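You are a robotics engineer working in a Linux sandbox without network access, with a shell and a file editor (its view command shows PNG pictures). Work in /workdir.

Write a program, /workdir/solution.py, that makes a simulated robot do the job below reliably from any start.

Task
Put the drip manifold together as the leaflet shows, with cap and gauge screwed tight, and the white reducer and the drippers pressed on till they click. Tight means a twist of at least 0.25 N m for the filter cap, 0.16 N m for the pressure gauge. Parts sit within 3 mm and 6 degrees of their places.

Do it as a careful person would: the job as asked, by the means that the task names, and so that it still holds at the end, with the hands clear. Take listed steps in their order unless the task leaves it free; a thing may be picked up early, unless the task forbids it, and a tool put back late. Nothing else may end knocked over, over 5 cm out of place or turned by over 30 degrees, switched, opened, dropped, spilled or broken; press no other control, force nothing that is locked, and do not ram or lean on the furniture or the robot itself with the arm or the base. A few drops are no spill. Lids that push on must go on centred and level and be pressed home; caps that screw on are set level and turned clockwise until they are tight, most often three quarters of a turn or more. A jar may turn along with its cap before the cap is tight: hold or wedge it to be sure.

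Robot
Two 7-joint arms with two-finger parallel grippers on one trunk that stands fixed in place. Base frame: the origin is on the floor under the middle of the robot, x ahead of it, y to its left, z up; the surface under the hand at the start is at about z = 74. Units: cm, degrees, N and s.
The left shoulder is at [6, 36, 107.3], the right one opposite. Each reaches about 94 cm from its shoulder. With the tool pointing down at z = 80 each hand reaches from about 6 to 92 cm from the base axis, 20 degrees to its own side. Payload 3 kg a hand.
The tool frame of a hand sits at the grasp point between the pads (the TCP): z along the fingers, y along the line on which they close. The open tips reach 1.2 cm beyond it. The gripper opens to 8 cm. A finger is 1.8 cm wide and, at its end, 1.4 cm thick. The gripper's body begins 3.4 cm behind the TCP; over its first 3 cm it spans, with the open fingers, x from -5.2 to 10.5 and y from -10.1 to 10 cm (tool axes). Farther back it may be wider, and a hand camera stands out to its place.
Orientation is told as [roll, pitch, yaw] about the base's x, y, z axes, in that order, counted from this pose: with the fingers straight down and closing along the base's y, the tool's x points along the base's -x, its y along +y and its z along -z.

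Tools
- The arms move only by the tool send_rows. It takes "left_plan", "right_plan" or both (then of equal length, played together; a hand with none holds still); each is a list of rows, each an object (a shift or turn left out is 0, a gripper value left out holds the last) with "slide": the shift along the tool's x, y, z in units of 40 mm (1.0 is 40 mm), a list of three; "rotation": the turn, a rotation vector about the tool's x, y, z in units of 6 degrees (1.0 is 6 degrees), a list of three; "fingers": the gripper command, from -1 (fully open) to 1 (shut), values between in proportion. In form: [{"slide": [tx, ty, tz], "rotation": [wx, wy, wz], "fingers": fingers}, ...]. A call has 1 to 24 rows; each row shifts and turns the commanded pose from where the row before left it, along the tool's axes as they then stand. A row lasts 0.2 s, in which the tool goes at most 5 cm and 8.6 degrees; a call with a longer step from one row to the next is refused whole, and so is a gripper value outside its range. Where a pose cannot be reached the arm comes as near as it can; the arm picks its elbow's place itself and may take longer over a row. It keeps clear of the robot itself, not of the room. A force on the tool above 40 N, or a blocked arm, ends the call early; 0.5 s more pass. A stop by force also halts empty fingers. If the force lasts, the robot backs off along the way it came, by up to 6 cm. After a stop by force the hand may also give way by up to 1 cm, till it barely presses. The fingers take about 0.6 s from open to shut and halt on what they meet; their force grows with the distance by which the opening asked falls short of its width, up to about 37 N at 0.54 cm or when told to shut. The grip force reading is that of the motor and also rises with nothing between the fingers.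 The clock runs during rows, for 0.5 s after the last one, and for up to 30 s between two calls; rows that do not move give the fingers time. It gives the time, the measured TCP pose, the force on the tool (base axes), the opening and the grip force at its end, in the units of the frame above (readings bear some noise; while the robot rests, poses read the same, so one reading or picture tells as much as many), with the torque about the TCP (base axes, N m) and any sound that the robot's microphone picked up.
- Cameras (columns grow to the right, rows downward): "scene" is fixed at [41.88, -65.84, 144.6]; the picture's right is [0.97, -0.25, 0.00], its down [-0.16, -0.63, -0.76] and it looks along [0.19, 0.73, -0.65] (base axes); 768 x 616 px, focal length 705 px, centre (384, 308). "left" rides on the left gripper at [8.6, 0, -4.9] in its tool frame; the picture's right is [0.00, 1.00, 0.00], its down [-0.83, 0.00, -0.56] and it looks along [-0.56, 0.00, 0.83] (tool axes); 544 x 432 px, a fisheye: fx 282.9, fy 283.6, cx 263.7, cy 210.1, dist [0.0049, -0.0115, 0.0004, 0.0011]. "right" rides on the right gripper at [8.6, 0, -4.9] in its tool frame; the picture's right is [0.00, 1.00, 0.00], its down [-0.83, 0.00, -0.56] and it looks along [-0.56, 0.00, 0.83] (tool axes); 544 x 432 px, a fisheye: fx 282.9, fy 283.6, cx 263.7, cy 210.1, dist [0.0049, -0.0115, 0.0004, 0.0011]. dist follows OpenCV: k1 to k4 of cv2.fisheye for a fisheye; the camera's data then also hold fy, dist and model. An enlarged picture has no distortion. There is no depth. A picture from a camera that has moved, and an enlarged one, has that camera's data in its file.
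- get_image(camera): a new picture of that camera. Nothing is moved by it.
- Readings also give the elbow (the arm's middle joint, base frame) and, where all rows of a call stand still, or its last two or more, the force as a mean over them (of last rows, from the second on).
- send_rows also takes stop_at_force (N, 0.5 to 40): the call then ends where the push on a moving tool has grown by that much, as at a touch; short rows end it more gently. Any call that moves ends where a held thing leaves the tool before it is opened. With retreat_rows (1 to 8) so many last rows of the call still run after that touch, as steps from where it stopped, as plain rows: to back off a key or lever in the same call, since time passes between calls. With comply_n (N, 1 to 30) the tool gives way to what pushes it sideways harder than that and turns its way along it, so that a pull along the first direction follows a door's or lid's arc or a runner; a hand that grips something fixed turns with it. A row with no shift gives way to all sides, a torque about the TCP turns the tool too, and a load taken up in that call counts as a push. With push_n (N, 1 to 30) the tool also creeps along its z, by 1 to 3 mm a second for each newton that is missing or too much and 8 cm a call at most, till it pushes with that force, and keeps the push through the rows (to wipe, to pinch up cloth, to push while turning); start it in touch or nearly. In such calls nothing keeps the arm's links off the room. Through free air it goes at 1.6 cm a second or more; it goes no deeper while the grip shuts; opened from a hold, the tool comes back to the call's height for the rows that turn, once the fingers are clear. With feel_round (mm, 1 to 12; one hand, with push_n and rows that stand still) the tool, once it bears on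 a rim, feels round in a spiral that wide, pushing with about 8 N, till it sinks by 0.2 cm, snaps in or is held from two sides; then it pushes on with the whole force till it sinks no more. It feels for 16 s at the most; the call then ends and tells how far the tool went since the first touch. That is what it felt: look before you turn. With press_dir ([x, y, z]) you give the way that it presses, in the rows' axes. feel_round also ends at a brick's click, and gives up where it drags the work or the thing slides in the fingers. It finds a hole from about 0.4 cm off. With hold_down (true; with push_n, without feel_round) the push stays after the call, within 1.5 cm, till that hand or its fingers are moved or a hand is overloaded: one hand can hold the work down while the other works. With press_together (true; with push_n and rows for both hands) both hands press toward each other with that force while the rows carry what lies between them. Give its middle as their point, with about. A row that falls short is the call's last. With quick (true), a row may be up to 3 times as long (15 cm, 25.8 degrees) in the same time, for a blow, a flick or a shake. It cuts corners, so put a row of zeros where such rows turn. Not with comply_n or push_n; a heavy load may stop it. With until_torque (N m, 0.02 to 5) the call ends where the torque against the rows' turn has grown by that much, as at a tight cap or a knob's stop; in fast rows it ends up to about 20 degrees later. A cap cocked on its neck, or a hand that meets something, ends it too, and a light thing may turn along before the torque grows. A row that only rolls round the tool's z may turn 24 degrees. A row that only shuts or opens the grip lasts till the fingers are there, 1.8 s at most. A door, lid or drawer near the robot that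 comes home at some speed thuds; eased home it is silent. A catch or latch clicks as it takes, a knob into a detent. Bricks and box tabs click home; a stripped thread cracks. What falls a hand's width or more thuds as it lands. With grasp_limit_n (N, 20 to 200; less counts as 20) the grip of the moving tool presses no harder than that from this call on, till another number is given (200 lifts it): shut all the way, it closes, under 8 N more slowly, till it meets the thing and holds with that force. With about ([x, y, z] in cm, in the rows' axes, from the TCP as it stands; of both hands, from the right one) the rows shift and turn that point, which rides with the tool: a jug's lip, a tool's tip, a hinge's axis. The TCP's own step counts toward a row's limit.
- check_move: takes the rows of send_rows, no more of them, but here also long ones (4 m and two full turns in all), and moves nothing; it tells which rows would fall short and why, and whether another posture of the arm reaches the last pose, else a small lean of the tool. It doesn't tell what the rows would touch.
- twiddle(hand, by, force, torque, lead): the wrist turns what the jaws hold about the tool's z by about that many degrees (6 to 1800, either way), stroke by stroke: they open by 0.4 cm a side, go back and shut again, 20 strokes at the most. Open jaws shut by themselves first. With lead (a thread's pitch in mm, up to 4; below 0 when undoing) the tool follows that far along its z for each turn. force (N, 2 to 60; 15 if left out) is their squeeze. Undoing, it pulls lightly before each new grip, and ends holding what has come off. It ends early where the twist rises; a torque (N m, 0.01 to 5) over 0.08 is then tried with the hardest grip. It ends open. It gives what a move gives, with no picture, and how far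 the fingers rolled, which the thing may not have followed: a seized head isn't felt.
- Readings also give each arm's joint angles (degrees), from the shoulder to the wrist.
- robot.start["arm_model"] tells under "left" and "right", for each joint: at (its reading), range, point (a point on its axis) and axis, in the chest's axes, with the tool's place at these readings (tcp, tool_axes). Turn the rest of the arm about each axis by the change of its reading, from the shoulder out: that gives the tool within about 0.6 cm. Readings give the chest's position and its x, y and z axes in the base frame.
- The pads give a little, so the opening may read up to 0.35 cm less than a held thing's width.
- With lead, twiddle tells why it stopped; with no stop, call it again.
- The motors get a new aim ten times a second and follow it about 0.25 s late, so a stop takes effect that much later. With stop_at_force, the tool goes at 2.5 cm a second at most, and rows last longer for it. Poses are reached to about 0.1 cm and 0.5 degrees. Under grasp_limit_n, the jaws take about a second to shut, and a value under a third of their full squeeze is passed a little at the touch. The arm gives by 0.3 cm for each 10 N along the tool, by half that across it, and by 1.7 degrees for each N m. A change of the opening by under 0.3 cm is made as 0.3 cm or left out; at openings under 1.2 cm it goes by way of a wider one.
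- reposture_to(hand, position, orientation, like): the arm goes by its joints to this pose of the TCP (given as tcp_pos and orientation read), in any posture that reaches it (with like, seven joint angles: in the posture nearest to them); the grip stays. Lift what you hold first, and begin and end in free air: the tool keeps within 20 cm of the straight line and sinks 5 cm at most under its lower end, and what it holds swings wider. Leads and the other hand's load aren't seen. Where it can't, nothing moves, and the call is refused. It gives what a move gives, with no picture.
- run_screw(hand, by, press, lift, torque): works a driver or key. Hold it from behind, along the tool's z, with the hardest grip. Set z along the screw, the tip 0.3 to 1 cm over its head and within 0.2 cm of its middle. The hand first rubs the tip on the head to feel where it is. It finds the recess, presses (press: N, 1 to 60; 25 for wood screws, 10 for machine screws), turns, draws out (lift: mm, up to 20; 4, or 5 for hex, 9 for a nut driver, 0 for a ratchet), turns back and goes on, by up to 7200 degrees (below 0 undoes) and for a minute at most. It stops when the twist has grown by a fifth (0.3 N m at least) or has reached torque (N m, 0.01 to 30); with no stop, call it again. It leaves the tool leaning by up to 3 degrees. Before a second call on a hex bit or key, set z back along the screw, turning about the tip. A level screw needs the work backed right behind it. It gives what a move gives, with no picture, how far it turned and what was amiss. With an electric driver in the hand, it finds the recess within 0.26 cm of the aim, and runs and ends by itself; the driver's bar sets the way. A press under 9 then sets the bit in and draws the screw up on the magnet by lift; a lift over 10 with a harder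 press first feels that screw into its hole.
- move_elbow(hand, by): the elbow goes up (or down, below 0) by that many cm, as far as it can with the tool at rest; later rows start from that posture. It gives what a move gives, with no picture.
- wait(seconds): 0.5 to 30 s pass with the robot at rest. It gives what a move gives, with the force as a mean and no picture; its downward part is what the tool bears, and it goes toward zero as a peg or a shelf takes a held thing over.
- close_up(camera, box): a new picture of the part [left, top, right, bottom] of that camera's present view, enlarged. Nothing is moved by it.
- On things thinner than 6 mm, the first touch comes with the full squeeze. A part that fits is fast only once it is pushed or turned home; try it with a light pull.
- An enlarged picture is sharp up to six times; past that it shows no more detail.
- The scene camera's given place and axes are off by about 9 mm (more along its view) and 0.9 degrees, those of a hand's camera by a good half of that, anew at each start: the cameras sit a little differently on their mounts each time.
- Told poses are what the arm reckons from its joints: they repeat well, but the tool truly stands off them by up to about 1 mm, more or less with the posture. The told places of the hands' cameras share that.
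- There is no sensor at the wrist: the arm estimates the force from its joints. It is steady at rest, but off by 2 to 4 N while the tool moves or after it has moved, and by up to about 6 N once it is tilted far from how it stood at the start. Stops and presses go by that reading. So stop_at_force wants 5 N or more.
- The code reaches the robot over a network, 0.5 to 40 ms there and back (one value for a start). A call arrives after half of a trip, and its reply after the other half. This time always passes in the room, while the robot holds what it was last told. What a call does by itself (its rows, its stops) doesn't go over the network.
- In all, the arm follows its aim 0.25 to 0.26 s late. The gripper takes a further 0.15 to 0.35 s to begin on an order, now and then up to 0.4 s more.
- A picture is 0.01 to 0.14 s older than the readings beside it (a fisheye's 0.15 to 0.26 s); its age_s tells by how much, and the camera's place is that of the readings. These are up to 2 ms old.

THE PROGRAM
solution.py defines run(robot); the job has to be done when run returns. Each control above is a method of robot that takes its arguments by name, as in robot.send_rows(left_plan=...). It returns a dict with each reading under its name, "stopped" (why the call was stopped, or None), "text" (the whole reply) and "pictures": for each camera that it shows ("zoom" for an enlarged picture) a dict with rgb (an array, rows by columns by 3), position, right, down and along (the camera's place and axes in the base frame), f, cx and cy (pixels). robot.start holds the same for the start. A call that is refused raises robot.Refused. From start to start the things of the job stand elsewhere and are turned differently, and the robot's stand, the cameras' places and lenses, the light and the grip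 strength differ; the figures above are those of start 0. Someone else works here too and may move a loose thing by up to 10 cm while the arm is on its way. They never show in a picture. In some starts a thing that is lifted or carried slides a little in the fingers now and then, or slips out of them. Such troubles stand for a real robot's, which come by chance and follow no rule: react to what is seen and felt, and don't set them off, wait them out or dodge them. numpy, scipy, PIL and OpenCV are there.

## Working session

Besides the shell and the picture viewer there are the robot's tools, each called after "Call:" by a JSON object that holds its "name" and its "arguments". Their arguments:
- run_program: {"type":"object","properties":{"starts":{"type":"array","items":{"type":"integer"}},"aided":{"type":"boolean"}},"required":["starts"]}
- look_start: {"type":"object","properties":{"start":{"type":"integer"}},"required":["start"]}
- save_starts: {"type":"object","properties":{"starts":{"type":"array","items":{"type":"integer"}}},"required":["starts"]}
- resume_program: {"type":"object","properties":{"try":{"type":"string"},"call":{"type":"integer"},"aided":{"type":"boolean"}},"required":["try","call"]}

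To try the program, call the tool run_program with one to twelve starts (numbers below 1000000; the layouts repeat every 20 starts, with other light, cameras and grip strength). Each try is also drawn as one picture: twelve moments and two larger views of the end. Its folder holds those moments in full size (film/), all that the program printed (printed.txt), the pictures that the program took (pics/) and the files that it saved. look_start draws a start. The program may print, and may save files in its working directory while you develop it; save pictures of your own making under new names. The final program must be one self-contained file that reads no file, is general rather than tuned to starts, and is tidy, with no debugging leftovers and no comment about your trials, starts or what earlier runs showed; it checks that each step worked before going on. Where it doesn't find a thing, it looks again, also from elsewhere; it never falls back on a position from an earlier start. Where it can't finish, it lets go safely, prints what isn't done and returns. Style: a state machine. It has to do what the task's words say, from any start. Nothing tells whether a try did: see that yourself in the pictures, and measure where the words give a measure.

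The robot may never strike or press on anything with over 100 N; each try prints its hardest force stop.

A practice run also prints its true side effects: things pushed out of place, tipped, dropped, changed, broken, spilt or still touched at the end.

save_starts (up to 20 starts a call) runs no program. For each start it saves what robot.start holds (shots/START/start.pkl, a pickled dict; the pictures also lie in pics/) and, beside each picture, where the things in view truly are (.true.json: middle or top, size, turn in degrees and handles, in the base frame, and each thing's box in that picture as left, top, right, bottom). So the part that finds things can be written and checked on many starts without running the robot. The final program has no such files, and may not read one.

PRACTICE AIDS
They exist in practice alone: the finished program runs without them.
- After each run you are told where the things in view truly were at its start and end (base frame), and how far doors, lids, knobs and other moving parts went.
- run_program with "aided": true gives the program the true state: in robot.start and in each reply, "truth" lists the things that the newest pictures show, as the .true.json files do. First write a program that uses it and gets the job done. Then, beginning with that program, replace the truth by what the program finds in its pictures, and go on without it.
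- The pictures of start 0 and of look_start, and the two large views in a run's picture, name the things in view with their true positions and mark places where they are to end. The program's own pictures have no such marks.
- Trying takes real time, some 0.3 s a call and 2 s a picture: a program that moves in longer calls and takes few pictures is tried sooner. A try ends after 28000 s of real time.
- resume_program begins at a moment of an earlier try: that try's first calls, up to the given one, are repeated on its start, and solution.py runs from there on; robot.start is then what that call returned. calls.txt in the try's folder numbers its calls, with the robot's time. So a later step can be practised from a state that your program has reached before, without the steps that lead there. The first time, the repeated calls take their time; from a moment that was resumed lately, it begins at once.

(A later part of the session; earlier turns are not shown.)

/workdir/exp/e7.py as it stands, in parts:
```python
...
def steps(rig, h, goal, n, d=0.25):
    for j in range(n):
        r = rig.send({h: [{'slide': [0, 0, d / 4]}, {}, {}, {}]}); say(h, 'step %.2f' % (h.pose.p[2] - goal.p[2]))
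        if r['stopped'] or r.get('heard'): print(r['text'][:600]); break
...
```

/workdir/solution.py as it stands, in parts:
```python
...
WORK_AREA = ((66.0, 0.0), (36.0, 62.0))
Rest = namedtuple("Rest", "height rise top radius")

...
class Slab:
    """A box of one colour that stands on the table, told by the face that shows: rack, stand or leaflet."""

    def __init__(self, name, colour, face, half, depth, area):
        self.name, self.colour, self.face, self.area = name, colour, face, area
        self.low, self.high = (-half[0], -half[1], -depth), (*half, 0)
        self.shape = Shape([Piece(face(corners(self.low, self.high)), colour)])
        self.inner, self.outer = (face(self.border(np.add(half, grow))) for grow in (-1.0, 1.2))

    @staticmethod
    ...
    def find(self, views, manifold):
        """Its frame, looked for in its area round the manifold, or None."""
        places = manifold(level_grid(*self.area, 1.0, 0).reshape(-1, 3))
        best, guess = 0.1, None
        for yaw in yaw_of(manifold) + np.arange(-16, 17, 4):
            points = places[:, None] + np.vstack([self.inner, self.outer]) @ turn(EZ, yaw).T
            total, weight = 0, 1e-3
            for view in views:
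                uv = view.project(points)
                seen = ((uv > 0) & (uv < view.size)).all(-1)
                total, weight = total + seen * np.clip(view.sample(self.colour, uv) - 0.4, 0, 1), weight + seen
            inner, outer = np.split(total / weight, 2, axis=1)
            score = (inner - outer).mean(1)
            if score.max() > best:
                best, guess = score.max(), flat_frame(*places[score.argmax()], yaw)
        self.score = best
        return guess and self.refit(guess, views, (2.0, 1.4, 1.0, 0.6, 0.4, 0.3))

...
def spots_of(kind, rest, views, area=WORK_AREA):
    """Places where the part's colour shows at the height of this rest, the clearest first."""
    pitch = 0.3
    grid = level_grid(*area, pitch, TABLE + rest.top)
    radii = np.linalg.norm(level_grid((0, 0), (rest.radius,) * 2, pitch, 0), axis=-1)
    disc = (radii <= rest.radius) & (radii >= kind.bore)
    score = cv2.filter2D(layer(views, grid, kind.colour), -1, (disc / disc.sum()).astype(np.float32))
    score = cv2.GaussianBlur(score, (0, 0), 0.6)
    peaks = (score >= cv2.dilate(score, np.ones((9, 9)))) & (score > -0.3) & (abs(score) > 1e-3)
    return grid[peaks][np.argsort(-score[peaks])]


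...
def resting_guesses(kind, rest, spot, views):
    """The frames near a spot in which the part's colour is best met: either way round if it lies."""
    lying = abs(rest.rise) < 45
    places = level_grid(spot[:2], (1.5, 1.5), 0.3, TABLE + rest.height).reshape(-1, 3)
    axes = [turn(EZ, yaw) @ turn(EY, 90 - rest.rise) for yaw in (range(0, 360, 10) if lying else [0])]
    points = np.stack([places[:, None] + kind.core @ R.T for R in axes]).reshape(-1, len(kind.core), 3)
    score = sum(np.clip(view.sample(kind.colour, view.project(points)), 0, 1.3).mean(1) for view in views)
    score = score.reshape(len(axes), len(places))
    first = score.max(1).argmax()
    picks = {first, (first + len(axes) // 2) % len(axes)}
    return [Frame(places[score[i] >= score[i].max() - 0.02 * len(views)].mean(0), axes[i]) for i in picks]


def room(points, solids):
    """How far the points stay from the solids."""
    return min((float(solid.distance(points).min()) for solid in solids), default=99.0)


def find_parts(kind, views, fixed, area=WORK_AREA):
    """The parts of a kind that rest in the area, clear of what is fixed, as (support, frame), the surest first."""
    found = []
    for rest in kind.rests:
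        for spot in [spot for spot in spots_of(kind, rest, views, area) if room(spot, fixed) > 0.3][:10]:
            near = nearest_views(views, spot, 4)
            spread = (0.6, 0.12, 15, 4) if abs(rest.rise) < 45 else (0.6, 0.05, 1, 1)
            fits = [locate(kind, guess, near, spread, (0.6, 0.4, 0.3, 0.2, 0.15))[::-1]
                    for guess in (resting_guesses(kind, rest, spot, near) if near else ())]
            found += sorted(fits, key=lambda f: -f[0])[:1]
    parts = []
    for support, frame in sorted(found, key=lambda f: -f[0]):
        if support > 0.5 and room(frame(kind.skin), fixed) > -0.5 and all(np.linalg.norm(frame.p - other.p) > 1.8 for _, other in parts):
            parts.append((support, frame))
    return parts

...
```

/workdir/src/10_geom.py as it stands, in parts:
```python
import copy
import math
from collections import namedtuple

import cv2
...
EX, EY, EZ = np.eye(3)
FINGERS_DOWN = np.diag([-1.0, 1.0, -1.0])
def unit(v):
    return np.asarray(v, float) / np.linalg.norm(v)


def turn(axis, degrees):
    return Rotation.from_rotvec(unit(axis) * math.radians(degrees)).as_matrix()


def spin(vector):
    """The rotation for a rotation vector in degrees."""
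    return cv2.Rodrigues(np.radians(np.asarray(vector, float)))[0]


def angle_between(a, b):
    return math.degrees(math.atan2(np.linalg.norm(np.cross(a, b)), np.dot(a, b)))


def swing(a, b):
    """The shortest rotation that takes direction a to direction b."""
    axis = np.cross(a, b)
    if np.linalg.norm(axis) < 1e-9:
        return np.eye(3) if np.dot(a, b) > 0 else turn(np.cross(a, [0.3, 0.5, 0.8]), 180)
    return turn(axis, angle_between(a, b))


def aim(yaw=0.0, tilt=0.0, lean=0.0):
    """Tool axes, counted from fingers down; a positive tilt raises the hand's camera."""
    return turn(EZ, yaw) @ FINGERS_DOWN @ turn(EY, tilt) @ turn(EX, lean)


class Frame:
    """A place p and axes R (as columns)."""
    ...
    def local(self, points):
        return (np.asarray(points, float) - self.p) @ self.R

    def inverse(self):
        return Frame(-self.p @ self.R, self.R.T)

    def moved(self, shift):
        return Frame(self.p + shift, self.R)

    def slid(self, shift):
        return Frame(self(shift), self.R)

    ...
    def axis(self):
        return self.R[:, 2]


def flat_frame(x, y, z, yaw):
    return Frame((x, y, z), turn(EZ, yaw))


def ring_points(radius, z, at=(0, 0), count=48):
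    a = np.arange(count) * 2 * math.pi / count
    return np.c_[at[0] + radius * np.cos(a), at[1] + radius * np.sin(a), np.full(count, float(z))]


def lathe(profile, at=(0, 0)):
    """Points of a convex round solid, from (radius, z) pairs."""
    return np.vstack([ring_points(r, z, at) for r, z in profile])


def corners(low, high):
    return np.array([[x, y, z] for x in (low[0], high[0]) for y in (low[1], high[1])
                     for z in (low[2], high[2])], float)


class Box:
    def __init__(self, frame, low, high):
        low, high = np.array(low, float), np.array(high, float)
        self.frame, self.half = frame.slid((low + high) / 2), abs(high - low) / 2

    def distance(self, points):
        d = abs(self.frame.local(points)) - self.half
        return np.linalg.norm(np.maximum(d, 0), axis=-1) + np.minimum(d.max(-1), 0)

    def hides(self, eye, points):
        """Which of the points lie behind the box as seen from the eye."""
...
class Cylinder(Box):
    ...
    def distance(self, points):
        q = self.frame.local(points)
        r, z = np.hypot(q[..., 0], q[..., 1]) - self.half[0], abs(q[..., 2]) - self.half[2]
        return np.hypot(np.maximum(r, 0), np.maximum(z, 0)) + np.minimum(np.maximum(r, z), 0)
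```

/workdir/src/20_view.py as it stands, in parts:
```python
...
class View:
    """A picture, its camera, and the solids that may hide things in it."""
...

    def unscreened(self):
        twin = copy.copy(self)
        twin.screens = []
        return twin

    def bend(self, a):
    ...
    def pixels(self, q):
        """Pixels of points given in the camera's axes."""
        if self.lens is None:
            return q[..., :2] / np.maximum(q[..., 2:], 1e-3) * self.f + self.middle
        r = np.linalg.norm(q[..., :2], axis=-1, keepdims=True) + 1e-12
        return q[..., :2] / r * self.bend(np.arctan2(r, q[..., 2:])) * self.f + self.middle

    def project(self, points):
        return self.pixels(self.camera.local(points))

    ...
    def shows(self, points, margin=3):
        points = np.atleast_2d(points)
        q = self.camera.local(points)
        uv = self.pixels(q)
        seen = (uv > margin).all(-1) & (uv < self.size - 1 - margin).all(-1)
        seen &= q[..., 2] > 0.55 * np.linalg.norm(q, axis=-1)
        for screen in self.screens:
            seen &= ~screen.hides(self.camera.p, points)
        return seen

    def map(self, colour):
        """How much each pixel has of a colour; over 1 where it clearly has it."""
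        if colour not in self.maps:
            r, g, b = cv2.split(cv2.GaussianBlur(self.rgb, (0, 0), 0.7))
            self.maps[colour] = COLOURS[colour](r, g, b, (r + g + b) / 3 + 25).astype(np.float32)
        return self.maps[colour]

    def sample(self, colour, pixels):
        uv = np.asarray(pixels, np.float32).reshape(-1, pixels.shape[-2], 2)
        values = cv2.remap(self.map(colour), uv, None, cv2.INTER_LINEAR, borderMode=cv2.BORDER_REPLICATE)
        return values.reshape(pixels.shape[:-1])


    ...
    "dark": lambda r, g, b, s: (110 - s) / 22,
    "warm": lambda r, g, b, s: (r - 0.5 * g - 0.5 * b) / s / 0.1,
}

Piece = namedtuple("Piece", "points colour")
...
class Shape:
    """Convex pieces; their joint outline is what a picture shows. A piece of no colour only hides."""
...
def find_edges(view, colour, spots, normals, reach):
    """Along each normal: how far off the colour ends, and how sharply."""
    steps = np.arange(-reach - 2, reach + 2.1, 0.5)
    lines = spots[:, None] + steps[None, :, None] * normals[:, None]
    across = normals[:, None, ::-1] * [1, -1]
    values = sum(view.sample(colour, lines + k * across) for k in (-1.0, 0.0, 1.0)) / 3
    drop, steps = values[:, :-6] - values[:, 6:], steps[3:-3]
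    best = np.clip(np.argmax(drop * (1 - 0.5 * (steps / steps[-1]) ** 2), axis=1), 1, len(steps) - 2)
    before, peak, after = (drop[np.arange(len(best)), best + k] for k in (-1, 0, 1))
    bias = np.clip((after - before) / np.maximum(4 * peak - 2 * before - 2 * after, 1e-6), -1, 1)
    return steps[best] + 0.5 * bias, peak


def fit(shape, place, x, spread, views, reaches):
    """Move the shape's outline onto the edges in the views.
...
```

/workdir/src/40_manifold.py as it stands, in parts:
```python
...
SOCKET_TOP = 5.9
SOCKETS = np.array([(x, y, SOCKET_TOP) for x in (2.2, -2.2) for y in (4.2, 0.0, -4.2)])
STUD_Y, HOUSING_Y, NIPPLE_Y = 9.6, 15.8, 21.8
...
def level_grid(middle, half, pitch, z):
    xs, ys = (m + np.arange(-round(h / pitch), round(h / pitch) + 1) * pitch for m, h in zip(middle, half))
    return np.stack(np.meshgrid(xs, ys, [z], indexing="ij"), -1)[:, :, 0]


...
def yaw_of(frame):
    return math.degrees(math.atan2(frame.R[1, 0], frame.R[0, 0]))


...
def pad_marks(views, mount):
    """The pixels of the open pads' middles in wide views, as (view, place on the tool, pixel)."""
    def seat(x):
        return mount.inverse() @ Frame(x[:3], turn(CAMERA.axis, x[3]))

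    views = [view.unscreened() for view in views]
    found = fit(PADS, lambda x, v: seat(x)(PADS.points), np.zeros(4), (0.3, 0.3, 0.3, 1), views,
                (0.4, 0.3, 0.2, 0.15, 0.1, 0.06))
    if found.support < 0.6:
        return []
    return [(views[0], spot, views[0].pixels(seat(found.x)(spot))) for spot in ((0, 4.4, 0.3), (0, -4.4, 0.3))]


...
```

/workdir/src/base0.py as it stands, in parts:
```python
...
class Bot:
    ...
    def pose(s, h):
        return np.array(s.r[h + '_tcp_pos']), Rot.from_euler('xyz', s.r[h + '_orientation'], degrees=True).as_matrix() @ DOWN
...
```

View /workdir/v/a.png

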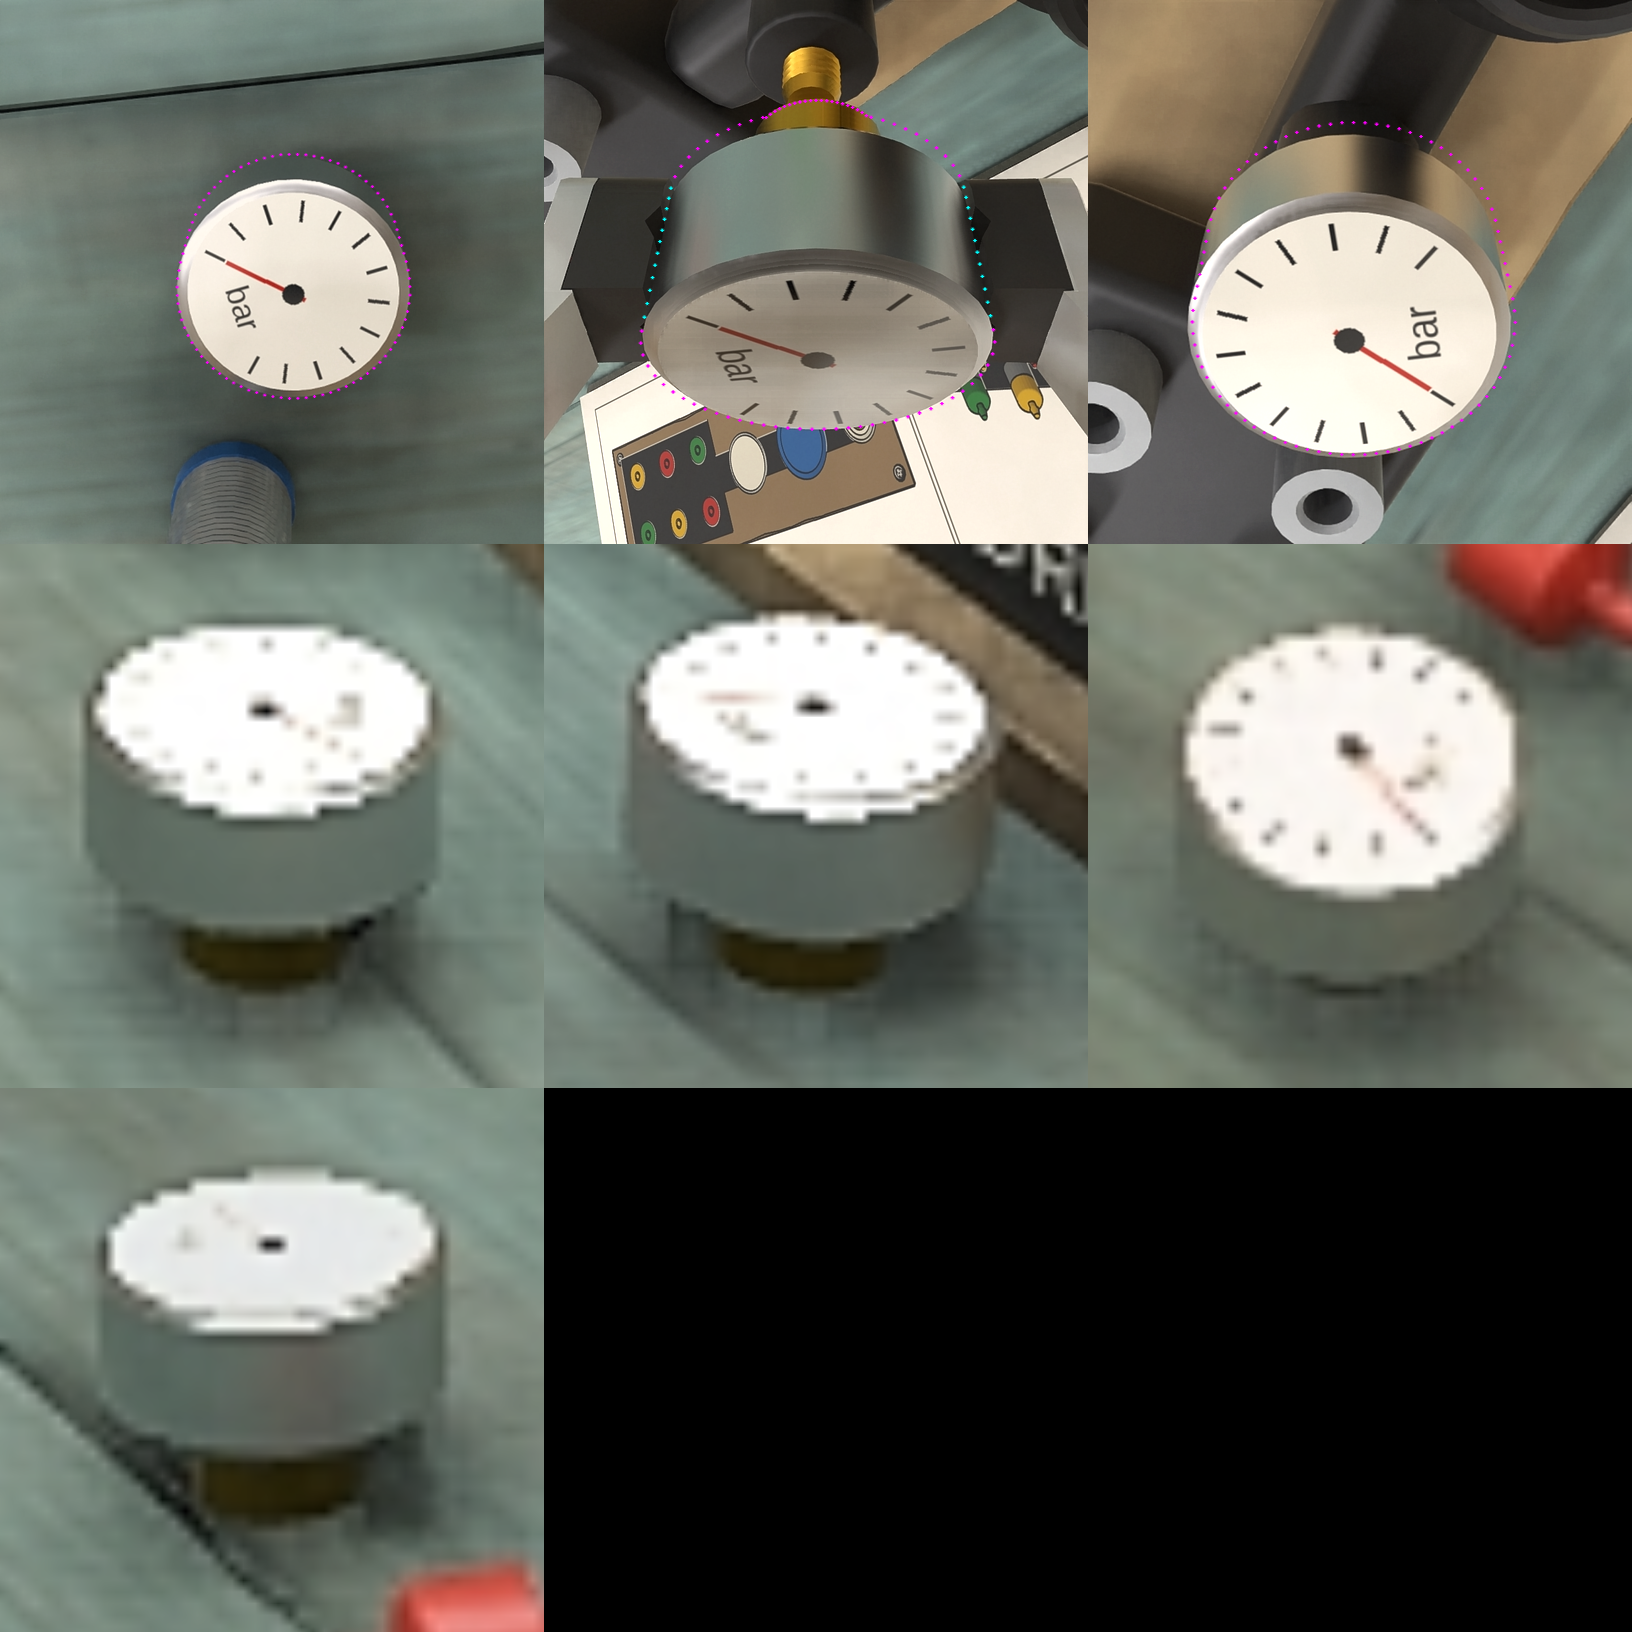

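```bash
cd /workdir && rm -f src/base0.py && cp -r src src_old && python3 - <<'E'
s=open('src/10_geom.py').read()
s=s.replace("import copy\nimport math\nfrom collections import namedtuple\n",'''"""Puts the drip manifold together as its leaflet shows.

Each part is found by fitting its outline to the hand cameras' pictures. A part that stands is carried
straight to its place; one that lies is picked up crosswise and passed to the other hand, which takes it
along its axis. Job, at the end of the file, is the state machine. Units: cm, degrees, N.
"""
import copy
import enum
import functools
import itertools
import math
from collections import Counter, namedtuple
''')
a=s.index("def turn(axis"); b=s.index("def angle_between")
s=s[:a]+'''def spin(vector):
    """The rotation for a rotation vector in degrees."""
    return cv2.Rodrigues(np.radians(np.asarray(vector, float)))[0]


def turn(axis, degrees):
    return spin(unit(axis) * degrees)


def heading(v):
    return math.degrees(math.atan2(v[1], v[0]))


'''+s[b:]
s=s.replace('''        self.frame, self.half = frame.slid((low + high) / 2), abs(high - low) / 2
''','''        self.frame, self.half = frame.slid((low + high) / 2), abs(high - low) / 2
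        self.top = self.frame.p[2] + abs(self.frame.R[2]) @ self.half
''')
s=s.rstrip()+'''


def room(points, solids):
    """How far the points stay from the solids."""
    return min((float(solid.distance(points).min()) for solid in solids), default=99.0)


def in_sight(eye, points, solids):
    """Which of the points no solid hides from the eye."""
    seen = np.ones(len(points), bool)
    for solid in solids:
        seen &= ~solid.hides(eye, points)
    return seen


'''
open('src/10_geom.py','w').write(s)

s=open('src/20_view.py').read()
s=s.replace('''        for screen in self.screens:
            seen &= ~screen.hides(self.camera.p, points)
        return seen
''','''        return seen & in_sight(self.camera.p, points, self.screens)
''')
s=s.replace('''    def unscreened(self):
        twin = copy.copy(self)
        twin.screens = []
        return twin
''','''    def screened(self, screens):
        """The same picture with other screens, and with the camera's seat as it is known by now."""
        twin = copy.copy(self)
        twin.screens = list(screens)
        if self.hand:
            twin.camera = self.tool @ self.hand.mount
        return twin
''')
s=s.replace("        return values.reshape(pixels.shape[:-1])","        return values.reshape(pixels.shape[:-1] + values.shape[2:])")
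s=s.replace('''    "warm": lambda r, g, b, s: (r - 0.5 * g - 0.5 * b) / s / 0.1,
''','''    "warm": lambda r, g, b, s: (r - 0.5 * g - 0.5 * b) / s / 0.1,
    "any": lambda r, g, b, s: 1.5 * np.log(cv2.merge([r, g, b]) + 25),
''')
s=s.replace('''    drop, steps = values[:, :-6] - values[:, 6:], steps[3:-3]
''','''    drop, steps = values[:, :-6] - values[:, 6:], steps[3:-3]
    if colour == "any":
        drop = np.minimum(np.linalg.norm(drop, axis=-1), 0.5 + 0.2 * np.linalg.norm(drop, axis=-1))
''')
open('src/20_view.py','w').write(s.rstrip()+'\n\n\n')

s=open('src/40_manifold.py').read()
s=s.replace("view.unscreened()","view.screened([])").replace("    return math.degrees(math.atan2(frame.R[1, 0], frame.R[0, 0]))","    return heading(frame.R[:, 0])")
open('src/40_manifold.py','w').write(s.rstrip()+'\n\n\n')
E
cat > src/30_rig.py <<'E'
# ---------------------------------------------------------------- the robot

TABLE = 74.0
TABLE_COLOUR = np.array([108.0, 123.0, 114.0])
FINGERTIP = 1.2
ARM_SPAN = 71.9
CAMERA = Frame((8.6, 0, -4.86), turn(EY, -34.2) @ turn(EZ, 90))
HAND_BODY = [((-2.2, -10.3, -6.5), (2.2, 10.3, -3.4)), ((-3.1, -10.3, -11.3), (3.1, 10.3, -6.5)),
             ((-5.3, -1.8, -8.4), (-2.2, 1.8, -4.3)), ((7.4, -1.4, -8.8), (11.2, 1.4, -5.1)),
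             ((3.1, -0.7, -10.5), (7.4, 0.7, -7.0)), ((-4.8, -9.5, -16.0), (4.8, 9.5, -11.3)),
             ((-5.5, -5.5, -26.0), (5.5, 5.5, -16.0))]
FINGER = [((-0.6, 0.0, 0.9), (0.6, 1.45, FINGERTIP)), ((-0.9, 0.0, -0.65), (0.9, 1.45, 0.9)),
          ((-1.0, 0.7, -1.7), (1.0, 2.1, -0.65)), ((-1.05, 1.2, -3.4), (1.05, 2.65, -1.7))]


def finger_spans(width):
    return [((low[0], side * (width / 2 + low[1]), low[2]), (high[0], side * (width / 2 + high[1]), high[2]))
            for side in (1, -1) for low, high in FINGER]


def skin(spans, pitch):
    """Points all over the faces of boxes."""
    points = []
    for low, high in spans:
        ticks = [np.linspace(a, b, math.ceil(abs(b - a) / pitch) + 1) for a, b in zip(low, high)]
        grid = np.stack(np.meshgrid(*ticks, indexing="ij"), -1).reshape(-1, 3)
        points.append(grid[(np.isclose(grid, low) | np.isclose(grid, high)).any(1)])
    return np.vstack(points)


BODY_SKIN = np.vstack([skin(HAND_BODY[:1] + HAND_BODY[2:4], 0.9), skin(HAND_BODY[1:2] + HAND_BODY[4:], 2.0)])


@functools.lru_cache(maxsize=None)
def finger_skin(width):
    return skin(finger_spans(width), 0.45)


def hand_solids(pose, width, pad=0.0):
    return [Box(pose, np.minimum(a, b) - pad, np.maximum(a, b) + pad) for a, b in finger_spans(width) + HAND_BODY]


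def hand_room(pose, width, solids, load=()):
    """How far a hand, and the points of its load, stay from the solids; its body wants 0.3 cm more."""
    fingers, body = pose(finger_skin(round(width, 1))), pose(BODY_SKIN)
    if fingers[:, 2].min() < TABLE + 0.04:
        return -1.0
    low = body[:, 2].min()
    near = [solid for solid in solids if solid.distance(pose.p) < 11]
    high = [solid for solid in solids if solid.top > low - 2.5 and solid.distance(pose.slid((0, 0, -8)).p) < 22]
    return min(room(fingers, near), room(body, high) - 0.3, low - TABLE - 0.3,
               room(pose(load), near) if len(load) else 99.0)


def gap_between(a, b):
    return np.linalg.norm(a.p - b.p), math.degrees(Rotation.from_matrix(a.R.T @ b.R).magnitude())


def blend(a, b, t):
    return Frame(a.p + t * (b.p - a.p), a.R @ spin(t * Rotation.from_matrix(a.R.T @ b.R).as_rotvec(degrees=True)))


def facing(target, yaw, tilt, distance):
    """The tool pose whose camera looks at the target."""
    axes = aim(yaw, tilt)
    return Frame(target - axes @ CAMERA((0, 0, distance)), axes)


class Trouble(Exception):
    """A step did not go as planned."""


class Hand:
    """One arm: where it is (pose), where it was told to be (order), and what it holds (load, at held)."""

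    def __init__(self, name, side):
        self.name, self.side = name, side
        self.shoulder = np.array([6.0, 36.0 * side, 107.3])
        self.park = Frame((50, 44 * side, 105), aim())
        self.mount, self.gain, self.manifold = CAMERA, np.ones(3), None
        self.pose = self.order = Frame()
        self.width, self.force, self.moment, self.joints = 8.0, np.zeros(3), np.zeros(3), np.zeros(7)
        self.load, self.held = None, None

    def bearing(self, point):
        return heading(point - self.shoulder)

    def twist(self, pose):
        """The tool's turn about its own z, counted from the middle of what the wrist allows."""
        yaw = heading(-(swing(pose.axis, -EZ) @ pose.R)[:, 0])
        return (yaw - self.bearing(pose.p) + 45 * self.side + 180) % 360 - 180

    def slack(self, pose):
        """By how many cm the arm could stretch farther at this pose."""
        way = pose((0, 0, -20.7)) - self.shoulder
        along = way @ pose.axis
        return ARM_SPAN - math.hypot(along, math.sqrt(max(way @ way - along ** 2, 0)) - 8.8)

    def reaches(self, pose, slack=1.0):
        return slack < self.slack(pose) < 47 and abs(self.twist(pose)) < 146

    def solids(self, pad=0.0):
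        return hand_solids(self.pose, self.width, pad)

    def load_skin(self):
        return self.held(self.load.kind.skin) if self.load else ()

    def path(self, start, goal, step=4.0, sweep=7.5):
        """Poses from start to goal, easing in and out; the wrist turns the way that it is free to."""
        leans = [Rotation.from_matrix(swing(-EZ, f.axis)).as_rotvec(degrees=True) for f in (start, goal)]
        yaws = [self.twist(f) + self.bearing(f.p) - 45 * self.side for f in (start, goal)]
        degrees = math.hypot(np.linalg.norm(leans[1] - leans[0]), yaws[1] - yaws[0])
        count = max(np.linalg.norm(goal.p - start.p) / step, degrees / sweep)
        speeds = np.ones(max(1, math.ceil(count)))
        if count > 1.5:
            speeds = np.r_[0.3, 0.7, speeds[1:], 0.6, 0.2]
        return [Frame(start.p + t * (goal.p - start.p),
                      spin(leans[0] + t * (leans[1] - leans[0])) @ aim(yaws[0] + t * (yaws[1] - yaws[0])))
                for t in np.cumsum(speeds) / speeds.sum()]

    def through(self, goals, step=4.0, sweep=7.5):
        poses = [self.order]
        for goal in goals:
            poses += self.path(poses[-1], goal, step, sweep)
        return poses[1:]


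class Rig:
    """The two arms and their cameras."""

    def __init__(self, robot):
        self.robot = robot
        self.left, self.right = Hand("left", 1), Hand("right", -1)
        self.hands = (self.left, self.right)
        self.sounds = ""
        self.read(robot.start)
        for hand in self.hands:
            hand.order = hand.pose

    def other(self, hand):
        return self.right if hand is self.left else self.left

    def read(self, reply):
        for hand in self.hands:
            axes = Rotation.from_euler("xyz", reply[hand.name + "_orientation"], degrees=True).as_matrix()
            hand.pose = Frame(reply[hand.name + "_tcp_pos"], axes @ FINGERS_DOWN)
            hand.width = reply[hand.name + "_grip_width"]
            hand.force = np.array(reply[hand.name + "_force"])
            hand.moment = np.array(reply[hand.name + "_moment"])
            hand.joints = np.array(reply[hand.name + "_joint angles"])
        self.sounds += str(reply.get("heard") or "")
        return reply.get("stopped")

    def send(self, paths, free=True, **options):
        """Lead one hand or both through poses; gives why they were stopped, or None.

        In free air the readings correct what is known of the order; in touch the arm gives, and they don't.
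        """
        length, stopped = max(map(len, paths.values())), None
        for first in range(0, length, 24):
            plans = {}
            for hand, poses in paths.items():
                rows = plans[hand.name + "_plan"] = []
                for i in range(first, min(first + 24, length)):
                    step, hand.order = hand.order.inverse() @ poses[min(i, len(poses) - 1)], poses[min(i, len(poses) - 1)]
                    rotation = Rotation.from_matrix(step.R).as_rotvec(degrees=True)
                    rows.append({"slide": np.round(step.p / 4, 5).tolist(), "rotation": np.round(rotation / 6, 5).tolist()})
            stopped = self.read(self.robot.send_rows(**plans, **options))
            if stopped or free and any(gap_between(hand.order, hand.pose)[0] > 1.0 for hand in paths):
                break
        for hand in paths:
            shift, degrees = gap_between(hand.order, hand.pose)
            if stopped or free:
                hand.order = blend(hand.order, hand.pose, 1.0 if stopped or shift > 0.15 or degrees > 0.8 else 0.5)
        return stopped

    def move(self, hand, *goals, step=4.0, sweep=7.5, **options):
        """Go through free air, and make sure that the hand got there with its load."""
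        stopped = self.send({hand: hand.through(goals, step, sweep) + [goals[-1]] * 2}, **options)
        self.check_load(hand)
        shift, degrees = gap_between(hand.pose, goals[-1])
        log('move', hand, stopped or '', 'OFF %.2f %.1f' % (shift, degrees) if shift > 0.15 or degrees > 0.8 else '')  #DEV
        if shift > 0.4 or degrees > 2.5:
            raise Trouble(stopped or "the %s arm fell short" % hand.name)

    def feel(self, hand, goal, force=6, step=0.45):
        """Go to the goal or to a touch; gives how far the hand stayed short of it."""
        stopped = self.send({hand: hand.through([goal], step) + [goal]}, free=False, stop_at_force=force)
        log('feel', hand, 'short %.2f' % gap_between(hand.pose, goal)[0], (stopped or '')[:60])  #DEV
        self.check_load(hand)
        return gap_between(hand.pose, goal)[0]

    def check_load(self, hand):
        if hand.load and hand.width < 0.25:
            raise Trouble("the %s slipped out of the fingers" % hand.load.kind.name)

    def grip(self, hand, width, **options):
        row = {"fingers": float(np.clip(1 - width / 4, -1, 1))}
        self.read(self.robot.send_rows(**{hand.name + "_plan": [row]}, **options))
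        log('grip %.1f' % width, hand)  #DEV

    def wait(self, seconds):
        self.read(self.robot.wait(seconds=seconds))

    def view(self, hand, picture, screens=()):
        own = hand.solids(0.08)[:2 * len(FINGER)]
        return View(picture, hand, [*own, *self.other(hand).solids(0.1), *screens])

    def look(self, hand, screens=()):
        return self.view(hand, self.robot.get_image(camera=hand.name)["pictures"][hand.name], screens)

    def zoom(self, hand, points, screens=()):
        """An enlarged picture that holds the points."""
        lens = View(self.robot.start["pictures"][hand.name], hand)
        uv = lens.project(points)
        low, high = np.clip(uv.min(0) - 4, 0, lens.size - 30), np.clip(uv.max(0) + 4, 30, lens.size)
        reply = self.robot.close_up(camera=hand.name, box=[*map(float, low), *map(float, high)])
        return self.view(hand, reply["pictures"]["zoom"], screens)


E
cat > src/50_things.py <<'E'
# ---------------------------------------------------------------- the things on the table, and finding them

WORK_AREA = ((64.0, 0.0), (40.0, 64.0))
SURE = 0.67
Rest = namedtuple("Rest", "height rise top radius")
Grips = namedtuple("Grips", "hold handle waist")


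class Kind:
    """A round part: its sections as (colour, profile), the ways in which it can rest, and where it is gripped.

    A rest tells the height of the middle, how far the axis rises (degrees), and the height and the radius
    of the patch of colour by which the part is spotted; the usual rest comes first. The grips are places on
    the axis: hold, to fit it; handle, to pass it on; waist, to move it while it lies.
    """

    def __init__(self, name, colour, sections, rests, grips, bore=0.0):
        self.name, self.colour, self.rests, self.grips, self.bore = name, colour, rests, grips, bore
        self.shape = Shape([Piece(lathe(profile), paint) for paint, profile in sections])
        self.shaded = Shape([Piece(points, "any" if paint in (None, "white") else paint)
                             for points, paint in self.shape.pieces])
        self.drums = [(max(r for r, _ in profile), profile[0][1], profile[-1][1]) for _, profile in sections]
        self.cores = {paint: [] for paint, _ in sections if paint}
        for (paint, _), (radius, low, high) in zip(sections, self.drums):
            for z in (0.8 * low + 0.2 * high, 0.2 * low + 0.8 * high) if paint else ():
                self.cores[paint] += list(ring_points(0.55 * radius + 0.45 * bore, z, count=6))
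        self.skin = np.vstack([ring_points(radius, z, count=24) for radius, low, high in self.drums
                               for z in np.linspace(low, high, math.ceil((high - low) / 0.45) + 1)])

    def solids(self, frame):
        return [Cylinder(frame, *drum) for drum in self.drums]

    def box(self, frame, margin):
        return frame(corners(self.skin.min(0) - margin, self.skin.max(0) + margin))


def dripper_kind(colour):
    sections = [[(0.31, -1.93), (0.39, -1.78), (0.39, -0.65)], [(1.0, -0.65), (1.0, 0.66), (0.87, 0.78)],
                [(0.25, 0.78), (0.25, 1.44)], [(0.33, 1.44), (0.215, 1.95)]]
    return Kind(colour + " dripper", colour, [(colour, profile) for profile in sections],
                [Rest(1.0, 0, 1.1, 0.9), Rest(0.85, 16, 1.0, 0.9)], Grips(0.68, -1.72, 0.05))


RED, GREEN, YELLOW = map(dripper_kind, ("red", "green", "yellow"))
FILTER = Kind("filter", "blue",
              [("blue", [(1.35, -3.01), (1.35, -2.28)]), (None, [(1.3, -2.28), (1.3, 2.25)]),
               ("blue", [(1.35, 2.25), (1.35, 3.01)])],
              [Rest(3.01, 90, 5.8, 1.1)], Grips(2.7, -1.0, 0.0))
SEAL = Kind("seal", "red", [("red", [(2.475, -0.22), (2.475, 0.22)])],
            [Rest(2.22, 90, 2.3, 2.45), Rest(0.22, 90, 0.3, 2.45)], Grips(0.8, None, None), bore=1.92)
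CAP = Kind("cap", "blue", [("blue", [(2.5, -1.94), (2.5, 1.44), (2.12, 1.94)])],
           [Rest(1.94, 90, 3.0, 2.0)], Grips(0.7, -1.75, 0.0))
GAUGE = Kind("gauge", "white",
             [(None, [(1.0, -1.6), (1.0, 0.0)]), (None, [(2.08, 0.0), (2.08, 1.42), (1.9, 1.54)]),
              ("white", [(1.92, 1.54), (1.92, 1.56)])],
             [Rest(1.6, 90, 3.15, 1.6)], Grips(1.0, -1.35, 0.7))
REDUCER = Kind("reducer", "white",
               [("white", [(1.6, -3.5), (1.6, -1.15)]), ("white", [(1.4, -1.15), (1.4, 1.11), (1.0, 1.51)]),
                ("yellow", [(0.76, 1.51), (0.76, 3.54)])],
               [Rest(1.45, -2.5, 1.7, 1.3)], Grips(0.6, -2.4, -0.1))


def manifold_solids(frame):
    drums = [(x, y, 1.0, SOCKET_TOP) for x, y, _ in SOCKETS]
    drums += [(0, STUD_Y, 1.2, 5.4), (0, STUD_Y, 0.5, 6.3), (0, HOUSING_Y, 2.45, 6.45), (0, HOUSING_Y, 1.8, 8.1),
              (0, NIPPLE_Y, 1.6, 5.0), (0, NIPPLE_Y, 0.75, 6.9)]
    return [Box(frame, (-5, -7.2, 0), (5, 24.8, 1.0)), Box(frame, (-3.8, -6.1, 0), (3.8, 6.1, 4.3)),
            Box(frame, (-1.4, 6, 0), (1.4, NIPPLE_Y, 4.0)),
            *(Cylinder(frame.slid((x, y, 0)), radius, 0, top) for x, y, radius, top in drums)]


class Slab:
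    """A box of one colour that stands on the table, told by the face that shows: rack, stand or leaflet."""

    def __init__(self, name, colour, face, half, depth, area):
        self.name, self.colour, self.face, self.area = name, colour, face, area
        self.low, self.high = (-half[0], -half[1], -depth), (*half, 0)
        self.shape = Shape([Piece(face(corners(self.low, self.high)), colour)])
        self.inner, self.outer = (face(self.border(np.add(half, grow))) for grow in (-1.0, 1.2))

    @staticmethod
    def border(half):
        along = np.linspace(-0.85, 0.85, 6)
        return np.array([spot for t in along for side in (1, -1) for spot in ((t, side, 0), (side, t, 0))]) * (*half, 0)

    def solid(self, frame):
        return Box(frame @ self.face, self.low, self.high)

    def find(self, views, manifold):
        """Its frame, looked for in its area round the manifold, or None."""
        places = manifold(level_grid(*self.area, 1.0, 0).reshape(-1, 3))
        best, guess = 0.1, None
        for yaw in yaw_of(manifold) + np.arange(-16, 17, 4):
            points = places[:, None] + np.vstack([self.inner, self.outer]) @ turn(EZ, yaw).T
            total, weight = 0, 1e-3
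            for view in views:
                uv = view.project(points)
                seen = ((uv > 0) & (uv < view.size)).all(-1)
                total, weight = total + seen * np.clip(view.sample(self.colour, uv) - 0.4, 0, 1), weight + seen
            inner, outer = np.split(total / weight, 2, axis=1)
            score = (inner - outer).mean(1)
            if score.max() > best:
                best, guess = score.max(), flat_frame(*places[score.argmax()], yaw)
        return guess and self.refit(guess, views, (2.0, 1.4, 1.0, 0.6, 0.4, 0.3))

    def refit(self, guess, views, reaches):
        def frame(x):
            return guess @ flat_frame(x[0], x[1], 0, x[2])

        return frame(fit(self.shape, lambda x, view: view.camera.local(frame(x)(self.shape.points)), np.zeros(3),
                         np.array([1, 1, 3]) * reaches[0], views, reaches).x)


RACK = Slab("rack", "warm", Frame((0, 0, 2.0)), (4.5, 7.8), 2.0, ((-4, -24), (12, 12)))
STAND = Slab("seal's stand", "warm", Frame((0, 0, 0.7)), (3.0, 6.2), 0.7, ((-12, 32), (12, 14)))
LEAFLET = Slab("leaflet", "white", Frame((7.5, 0, 13.2), turn(EY, -60)), (15.0, 21.0), 0.3, ((16, 8), (11, 22)))


def layer(views, grid, colour):
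    """What most views show of a colour on a level grid: from -1 to 1, and -1 where none sees."""
    stack = []
    for view in views:
        coarse = grid[2::4, 2::4]
        seen = view.shows(coarse.reshape(-1, 3)).reshape(coarse.shape[:2]).astype(np.uint8)
        if seen.any():
            values = np.clip(2 * view.sample(colour, view.project(grid)) - 1.8, -1, 1)
            stack.append(np.where(cv2.resize(seen, grid.shape[1::-1], interpolation=cv2.INTER_NEAREST), values, 9))
    stack = np.sort(stack + [np.full(grid.shape[:2], 9.0)], axis=0)
    count = (stack < 9).sum(0)[None]
    middle = sum(np.take_along_axis(stack, k, 0)[0] for k in (np.maximum(count - 1, 0) // 2, count // 2)) / 2
    return np.where(count[0] > 0, middle, -1).astype(np.float32)


def spots_of(kind, rest, views, area):
    """Places where the part's colour shows at the height of this rest, the clearest first."""
    pitch = 0.3
    grid = level_grid(*area, pitch, TABLE + rest.top)
    radii = np.linalg.norm(level_grid((0, 0), (rest.radius,) * 2, pitch, 0), axis=-1)
    disc = (radii <= rest.radius) & (radii >= kind.bore)
    score = cv2.filter2D(layer(views, grid, kind.colour), -1, (disc / disc.sum()).astype(np.float32))
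    score = cv2.GaussianBlur(score, (0, 0), 0.6)
    peaks = (score >= cv2.dilate(score, np.ones((9, 9)))) & (score > -0.3)
    spots = []
    for spot in grid[peaks][np.argsort(-score[peaks])][:300]:
        if all(np.linalg.norm(spot - other) > 1.2 for other in spots):
            spots.append(spot)
    return spots


def nearest_views(views, point, count):
    showing = [view for view in views if view.shows(point + corners((-1, -1, 0), (1, 1, 1))).sum() >= 3]
    return sorted(showing, key=lambda view: np.linalg.norm(view.camera.p - point) / view.f[0])[:count]


def locate(shape, guess, views, shifts, turns, reaches):
    """Fit a shape, beginning at a guessed frame: (support, frame).

    shifts (three vectors) and turns (two, in degrees) tell which ways and how far the guess may be off.
    """
    def frame(x):
        return Frame(guess.p + x[:3] @ shifts, spin(x[3:] @ turns) @ guess.R)

    found = fit(shape, lambda x, view: view.camera.local(frame(x)(shape.points)), np.zeros(5), np.ones(5),
                views, reaches)
    return found.support, frame(found.x)


def locate_resting(kind, guess, views, slip, reaches, give=1.0):
    """Fit a part that rests on something; give scales how far its height and its rise may change."""
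    level = unit(np.cross(EZ, guess.axis) + 1e-6 * EX)
    lying = abs(guess.axis[2]) < 0.98
    turns = np.array([np.cross(guess.axis, level) * (25 * slip if lying else give), level * give * (4 if lying else 1)])
    return locate(kind.shape, guess, views, np.diag([slip, slip, give * (0.12 if lying else 0.03)]), turns, reaches)


def colour_met(kind, frames, views, paint):
    """For each frame, given as places and axes: how well the views show the part's colour there."""
    places, axes = frames
    points = np.stack([places[:, None] + np.array(kind.cores[paint]) @ R.T for R in axes])
    points = points.reshape(-1, len(kind.cores[paint]), 3)
    score = sum(np.clip(view.sample(paint, view.project(points)), 0, 1.3).mean(1) for view in views)
    return score.reshape(len(axes), len(places)) / len(views)


def resting_guesses(kind, rest, spot, views):
    """The frames near a spot in which the part's colour is best met: either way round if it lies."""
    places = level_grid(spot[:2], (1.5, 1.5), 0.3, TABLE + rest.height).reshape(-1, 3)
    axes = [turn(EZ, yaw) @ turn(EY, 90 - rest.rise) for yaw in (range(0, 360, 10) if abs(rest.rise) < 90 else [0])]
    score = colour_met(kind, (places, axes), views, kind.colour)
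    first = score.max(1).argmax()
    return [Frame(places[score[i] >= score[i].max() - 0.02].mean(0), axes[i])
            for i in {first, (first + len(axes) // 2) % len(axes)}]


def find_parts(kind, rests, views, fixed, area):
    """The parts of a kind that rest in the area, clear of what is fixed, as (support, frame), the surest first."""
    found = []
    for rest in rests:
        for spot in [spot for spot in spots_of(kind, rest, views, area) if room(spot, fixed) > 0.25][:10]:
            near = nearest_views(views, spot, 4)
            for guess in resting_guesses(kind, rest, spot, near) if near else ():
                found.append(locate_resting(kind, guess, near, 0.6, (0.6, 0.4, 0.3, 0.2, 0.15)))
    parts = []
    for support, frame in sorted(found, key=lambda f: -f[0]):
        if support > SURE and room(frame(kind.skin), fixed) > -0.5:
            if all(np.linalg.norm(frame.p - other.p) > 1.8 for _, other in parts):
                parts.append((support, frame))
    return parts


def find_in_hand(kind, held, view):
    """Where a held part is, in the tool's frame: it may have slid along the pads and turned between them."""
    tool, expected = view.tool, view.tool @ held
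    guesses = [expected]
    paint = "yellow" if kind is REDUCER else kind.colour
    if paint != "white":
        places = expected.p + level_grid((0, 0), (1.2, 1.2), 0.15, 0).reshape(-1, 3) @ tool.R.T[[0, 2, 1]]
        axes = [turn(tool.R[:, 1], degrees) @ expected.R for degrees in range(-30, 31, 6)]
        score = colour_met(kind, (places, axes), [view], paint)
        for i in {2, 5, 8, score.max(1).argmax()}:
            guesses.append(Frame(places[score[i] >= score[i].max() - 0.02].mean(0), axes[i]))
    else:
        guesses += [expected.moved(tool.R @ (x, 0, z)) for x in (-0.5, 0, 0.5) for z in (-0.5, 0, 0.5) if x or z]
    shifts = tool.R.T * np.array([[0.4], [0.04], [0.4]])
    turns = np.array([8 * tool.R[:, 1], unit(np.cross(tool.R[:, 1], expected.axis) + 1e-6 * EX)])
    fits = [locate(kind.shaded, guess, [view], shifts, turns, (0.4, 0.3, 0.2, 0.1, 0.06, 0.04)) for guess in guesses]
    log('  in hand fits', [round(s, 2) for s, f in fits])  #DEV
    support, frame = max([(fits[0][0] + 0.03, fits[0][1])] + fits[1:], key=lambda f: f[0])
    return support, tool.inverse() @ frame


class Part:
    def __init__(self, kind, frame, fresh=True):
        self.kind, self.frame, self.fresh = kind, frame, fresh

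    def solids(self):
        return self.kind.solids(self.frame)


class Bench:
    """What is known to be on the table."""

    def __init__(self, needed):
        self.needed = Counter(needed)
        self.manifold, self.slabs = None, {}
        self.loose, self.fitted = [], []
        self.fallen = set()

    def fixed(self):
        solids = manifold_solids(self.manifold) + [slab.solid(frame) for slab, frame in self.slabs.items()]
        if LEAFLET in self.slabs:
            sheet = self.slabs[LEAFLET]
            solids += [Box(sheet @ LEAFLET.face, (-15, -21, -3), (13, 21, 0)), Box(sheet, (3.5, -21, 0), (19, 21, 5))]
        return solids + [solid for part in self.fitted for solid in part.solids()]

    def solids(self, but=None):
        solids = self.fixed() + [solid for part in self.loose if part is not but for solid in part.solids()]
        if STAND in self.slabs:
            post, peg = (self.slabs[STAND].slid((0, y, 0)) for y in (3.2, -4.4))
            solids += [Cylinder(post, 2.2, 0, 2.0), Cylinder(post, 1.85, 0, 2.38), Cylinder(peg, 0.4, 0, 1.7)]
        return solids

    def of_kind(self, kind):
        return [part for part in self.loose if part.kind is kind]

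    def find_slabs(self, views):
        views = [view.screened(view.screens + manifold_solids(self.manifold)) for view in views]
        found = {slab: slab.find(views, self.manifold) for slab in (RACK, STAND, LEAFLET)}
        self.slabs.update({slab: frame for slab, frame in found.items() if frame})

    def find_loose(self, views, area=WORK_AREA):
        """Take the parts that the views show in the area; others stay where they were, but are not fresh."""
        fixed = self.fixed()
        views = [view.screened(view.screens + fixed) for view in views]
        missing, loose = self.needed - Counter(part.kind for part in self.fitted), []
        for kind, count in missing.items():
            rests = kind.rests if kind in self.fallen or kind is SEAL else kind.rests[:1]
            found = find_parts(kind, rests, views, fixed, area)[:count]
            if found: log('  found', kind.name, *['%.2f %s %s' % (s, f.p, f.axis) for s, f in found])  #DEV
            old = [Part(kind, part.frame, False) for part in self.of_kind(kind)
                   if all(np.linalg.norm(part.frame.p - frame.p) > 1.8 for _, frame in found)]
            old.sort(key=lambda part: -np.linalg.norm(part.frame.p[:2] - area[0]))
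            loose += ([Part(kind, frame) for _, frame in found] + old)[:count]
        self.loose = loose


E
```

```text
(no output)
```

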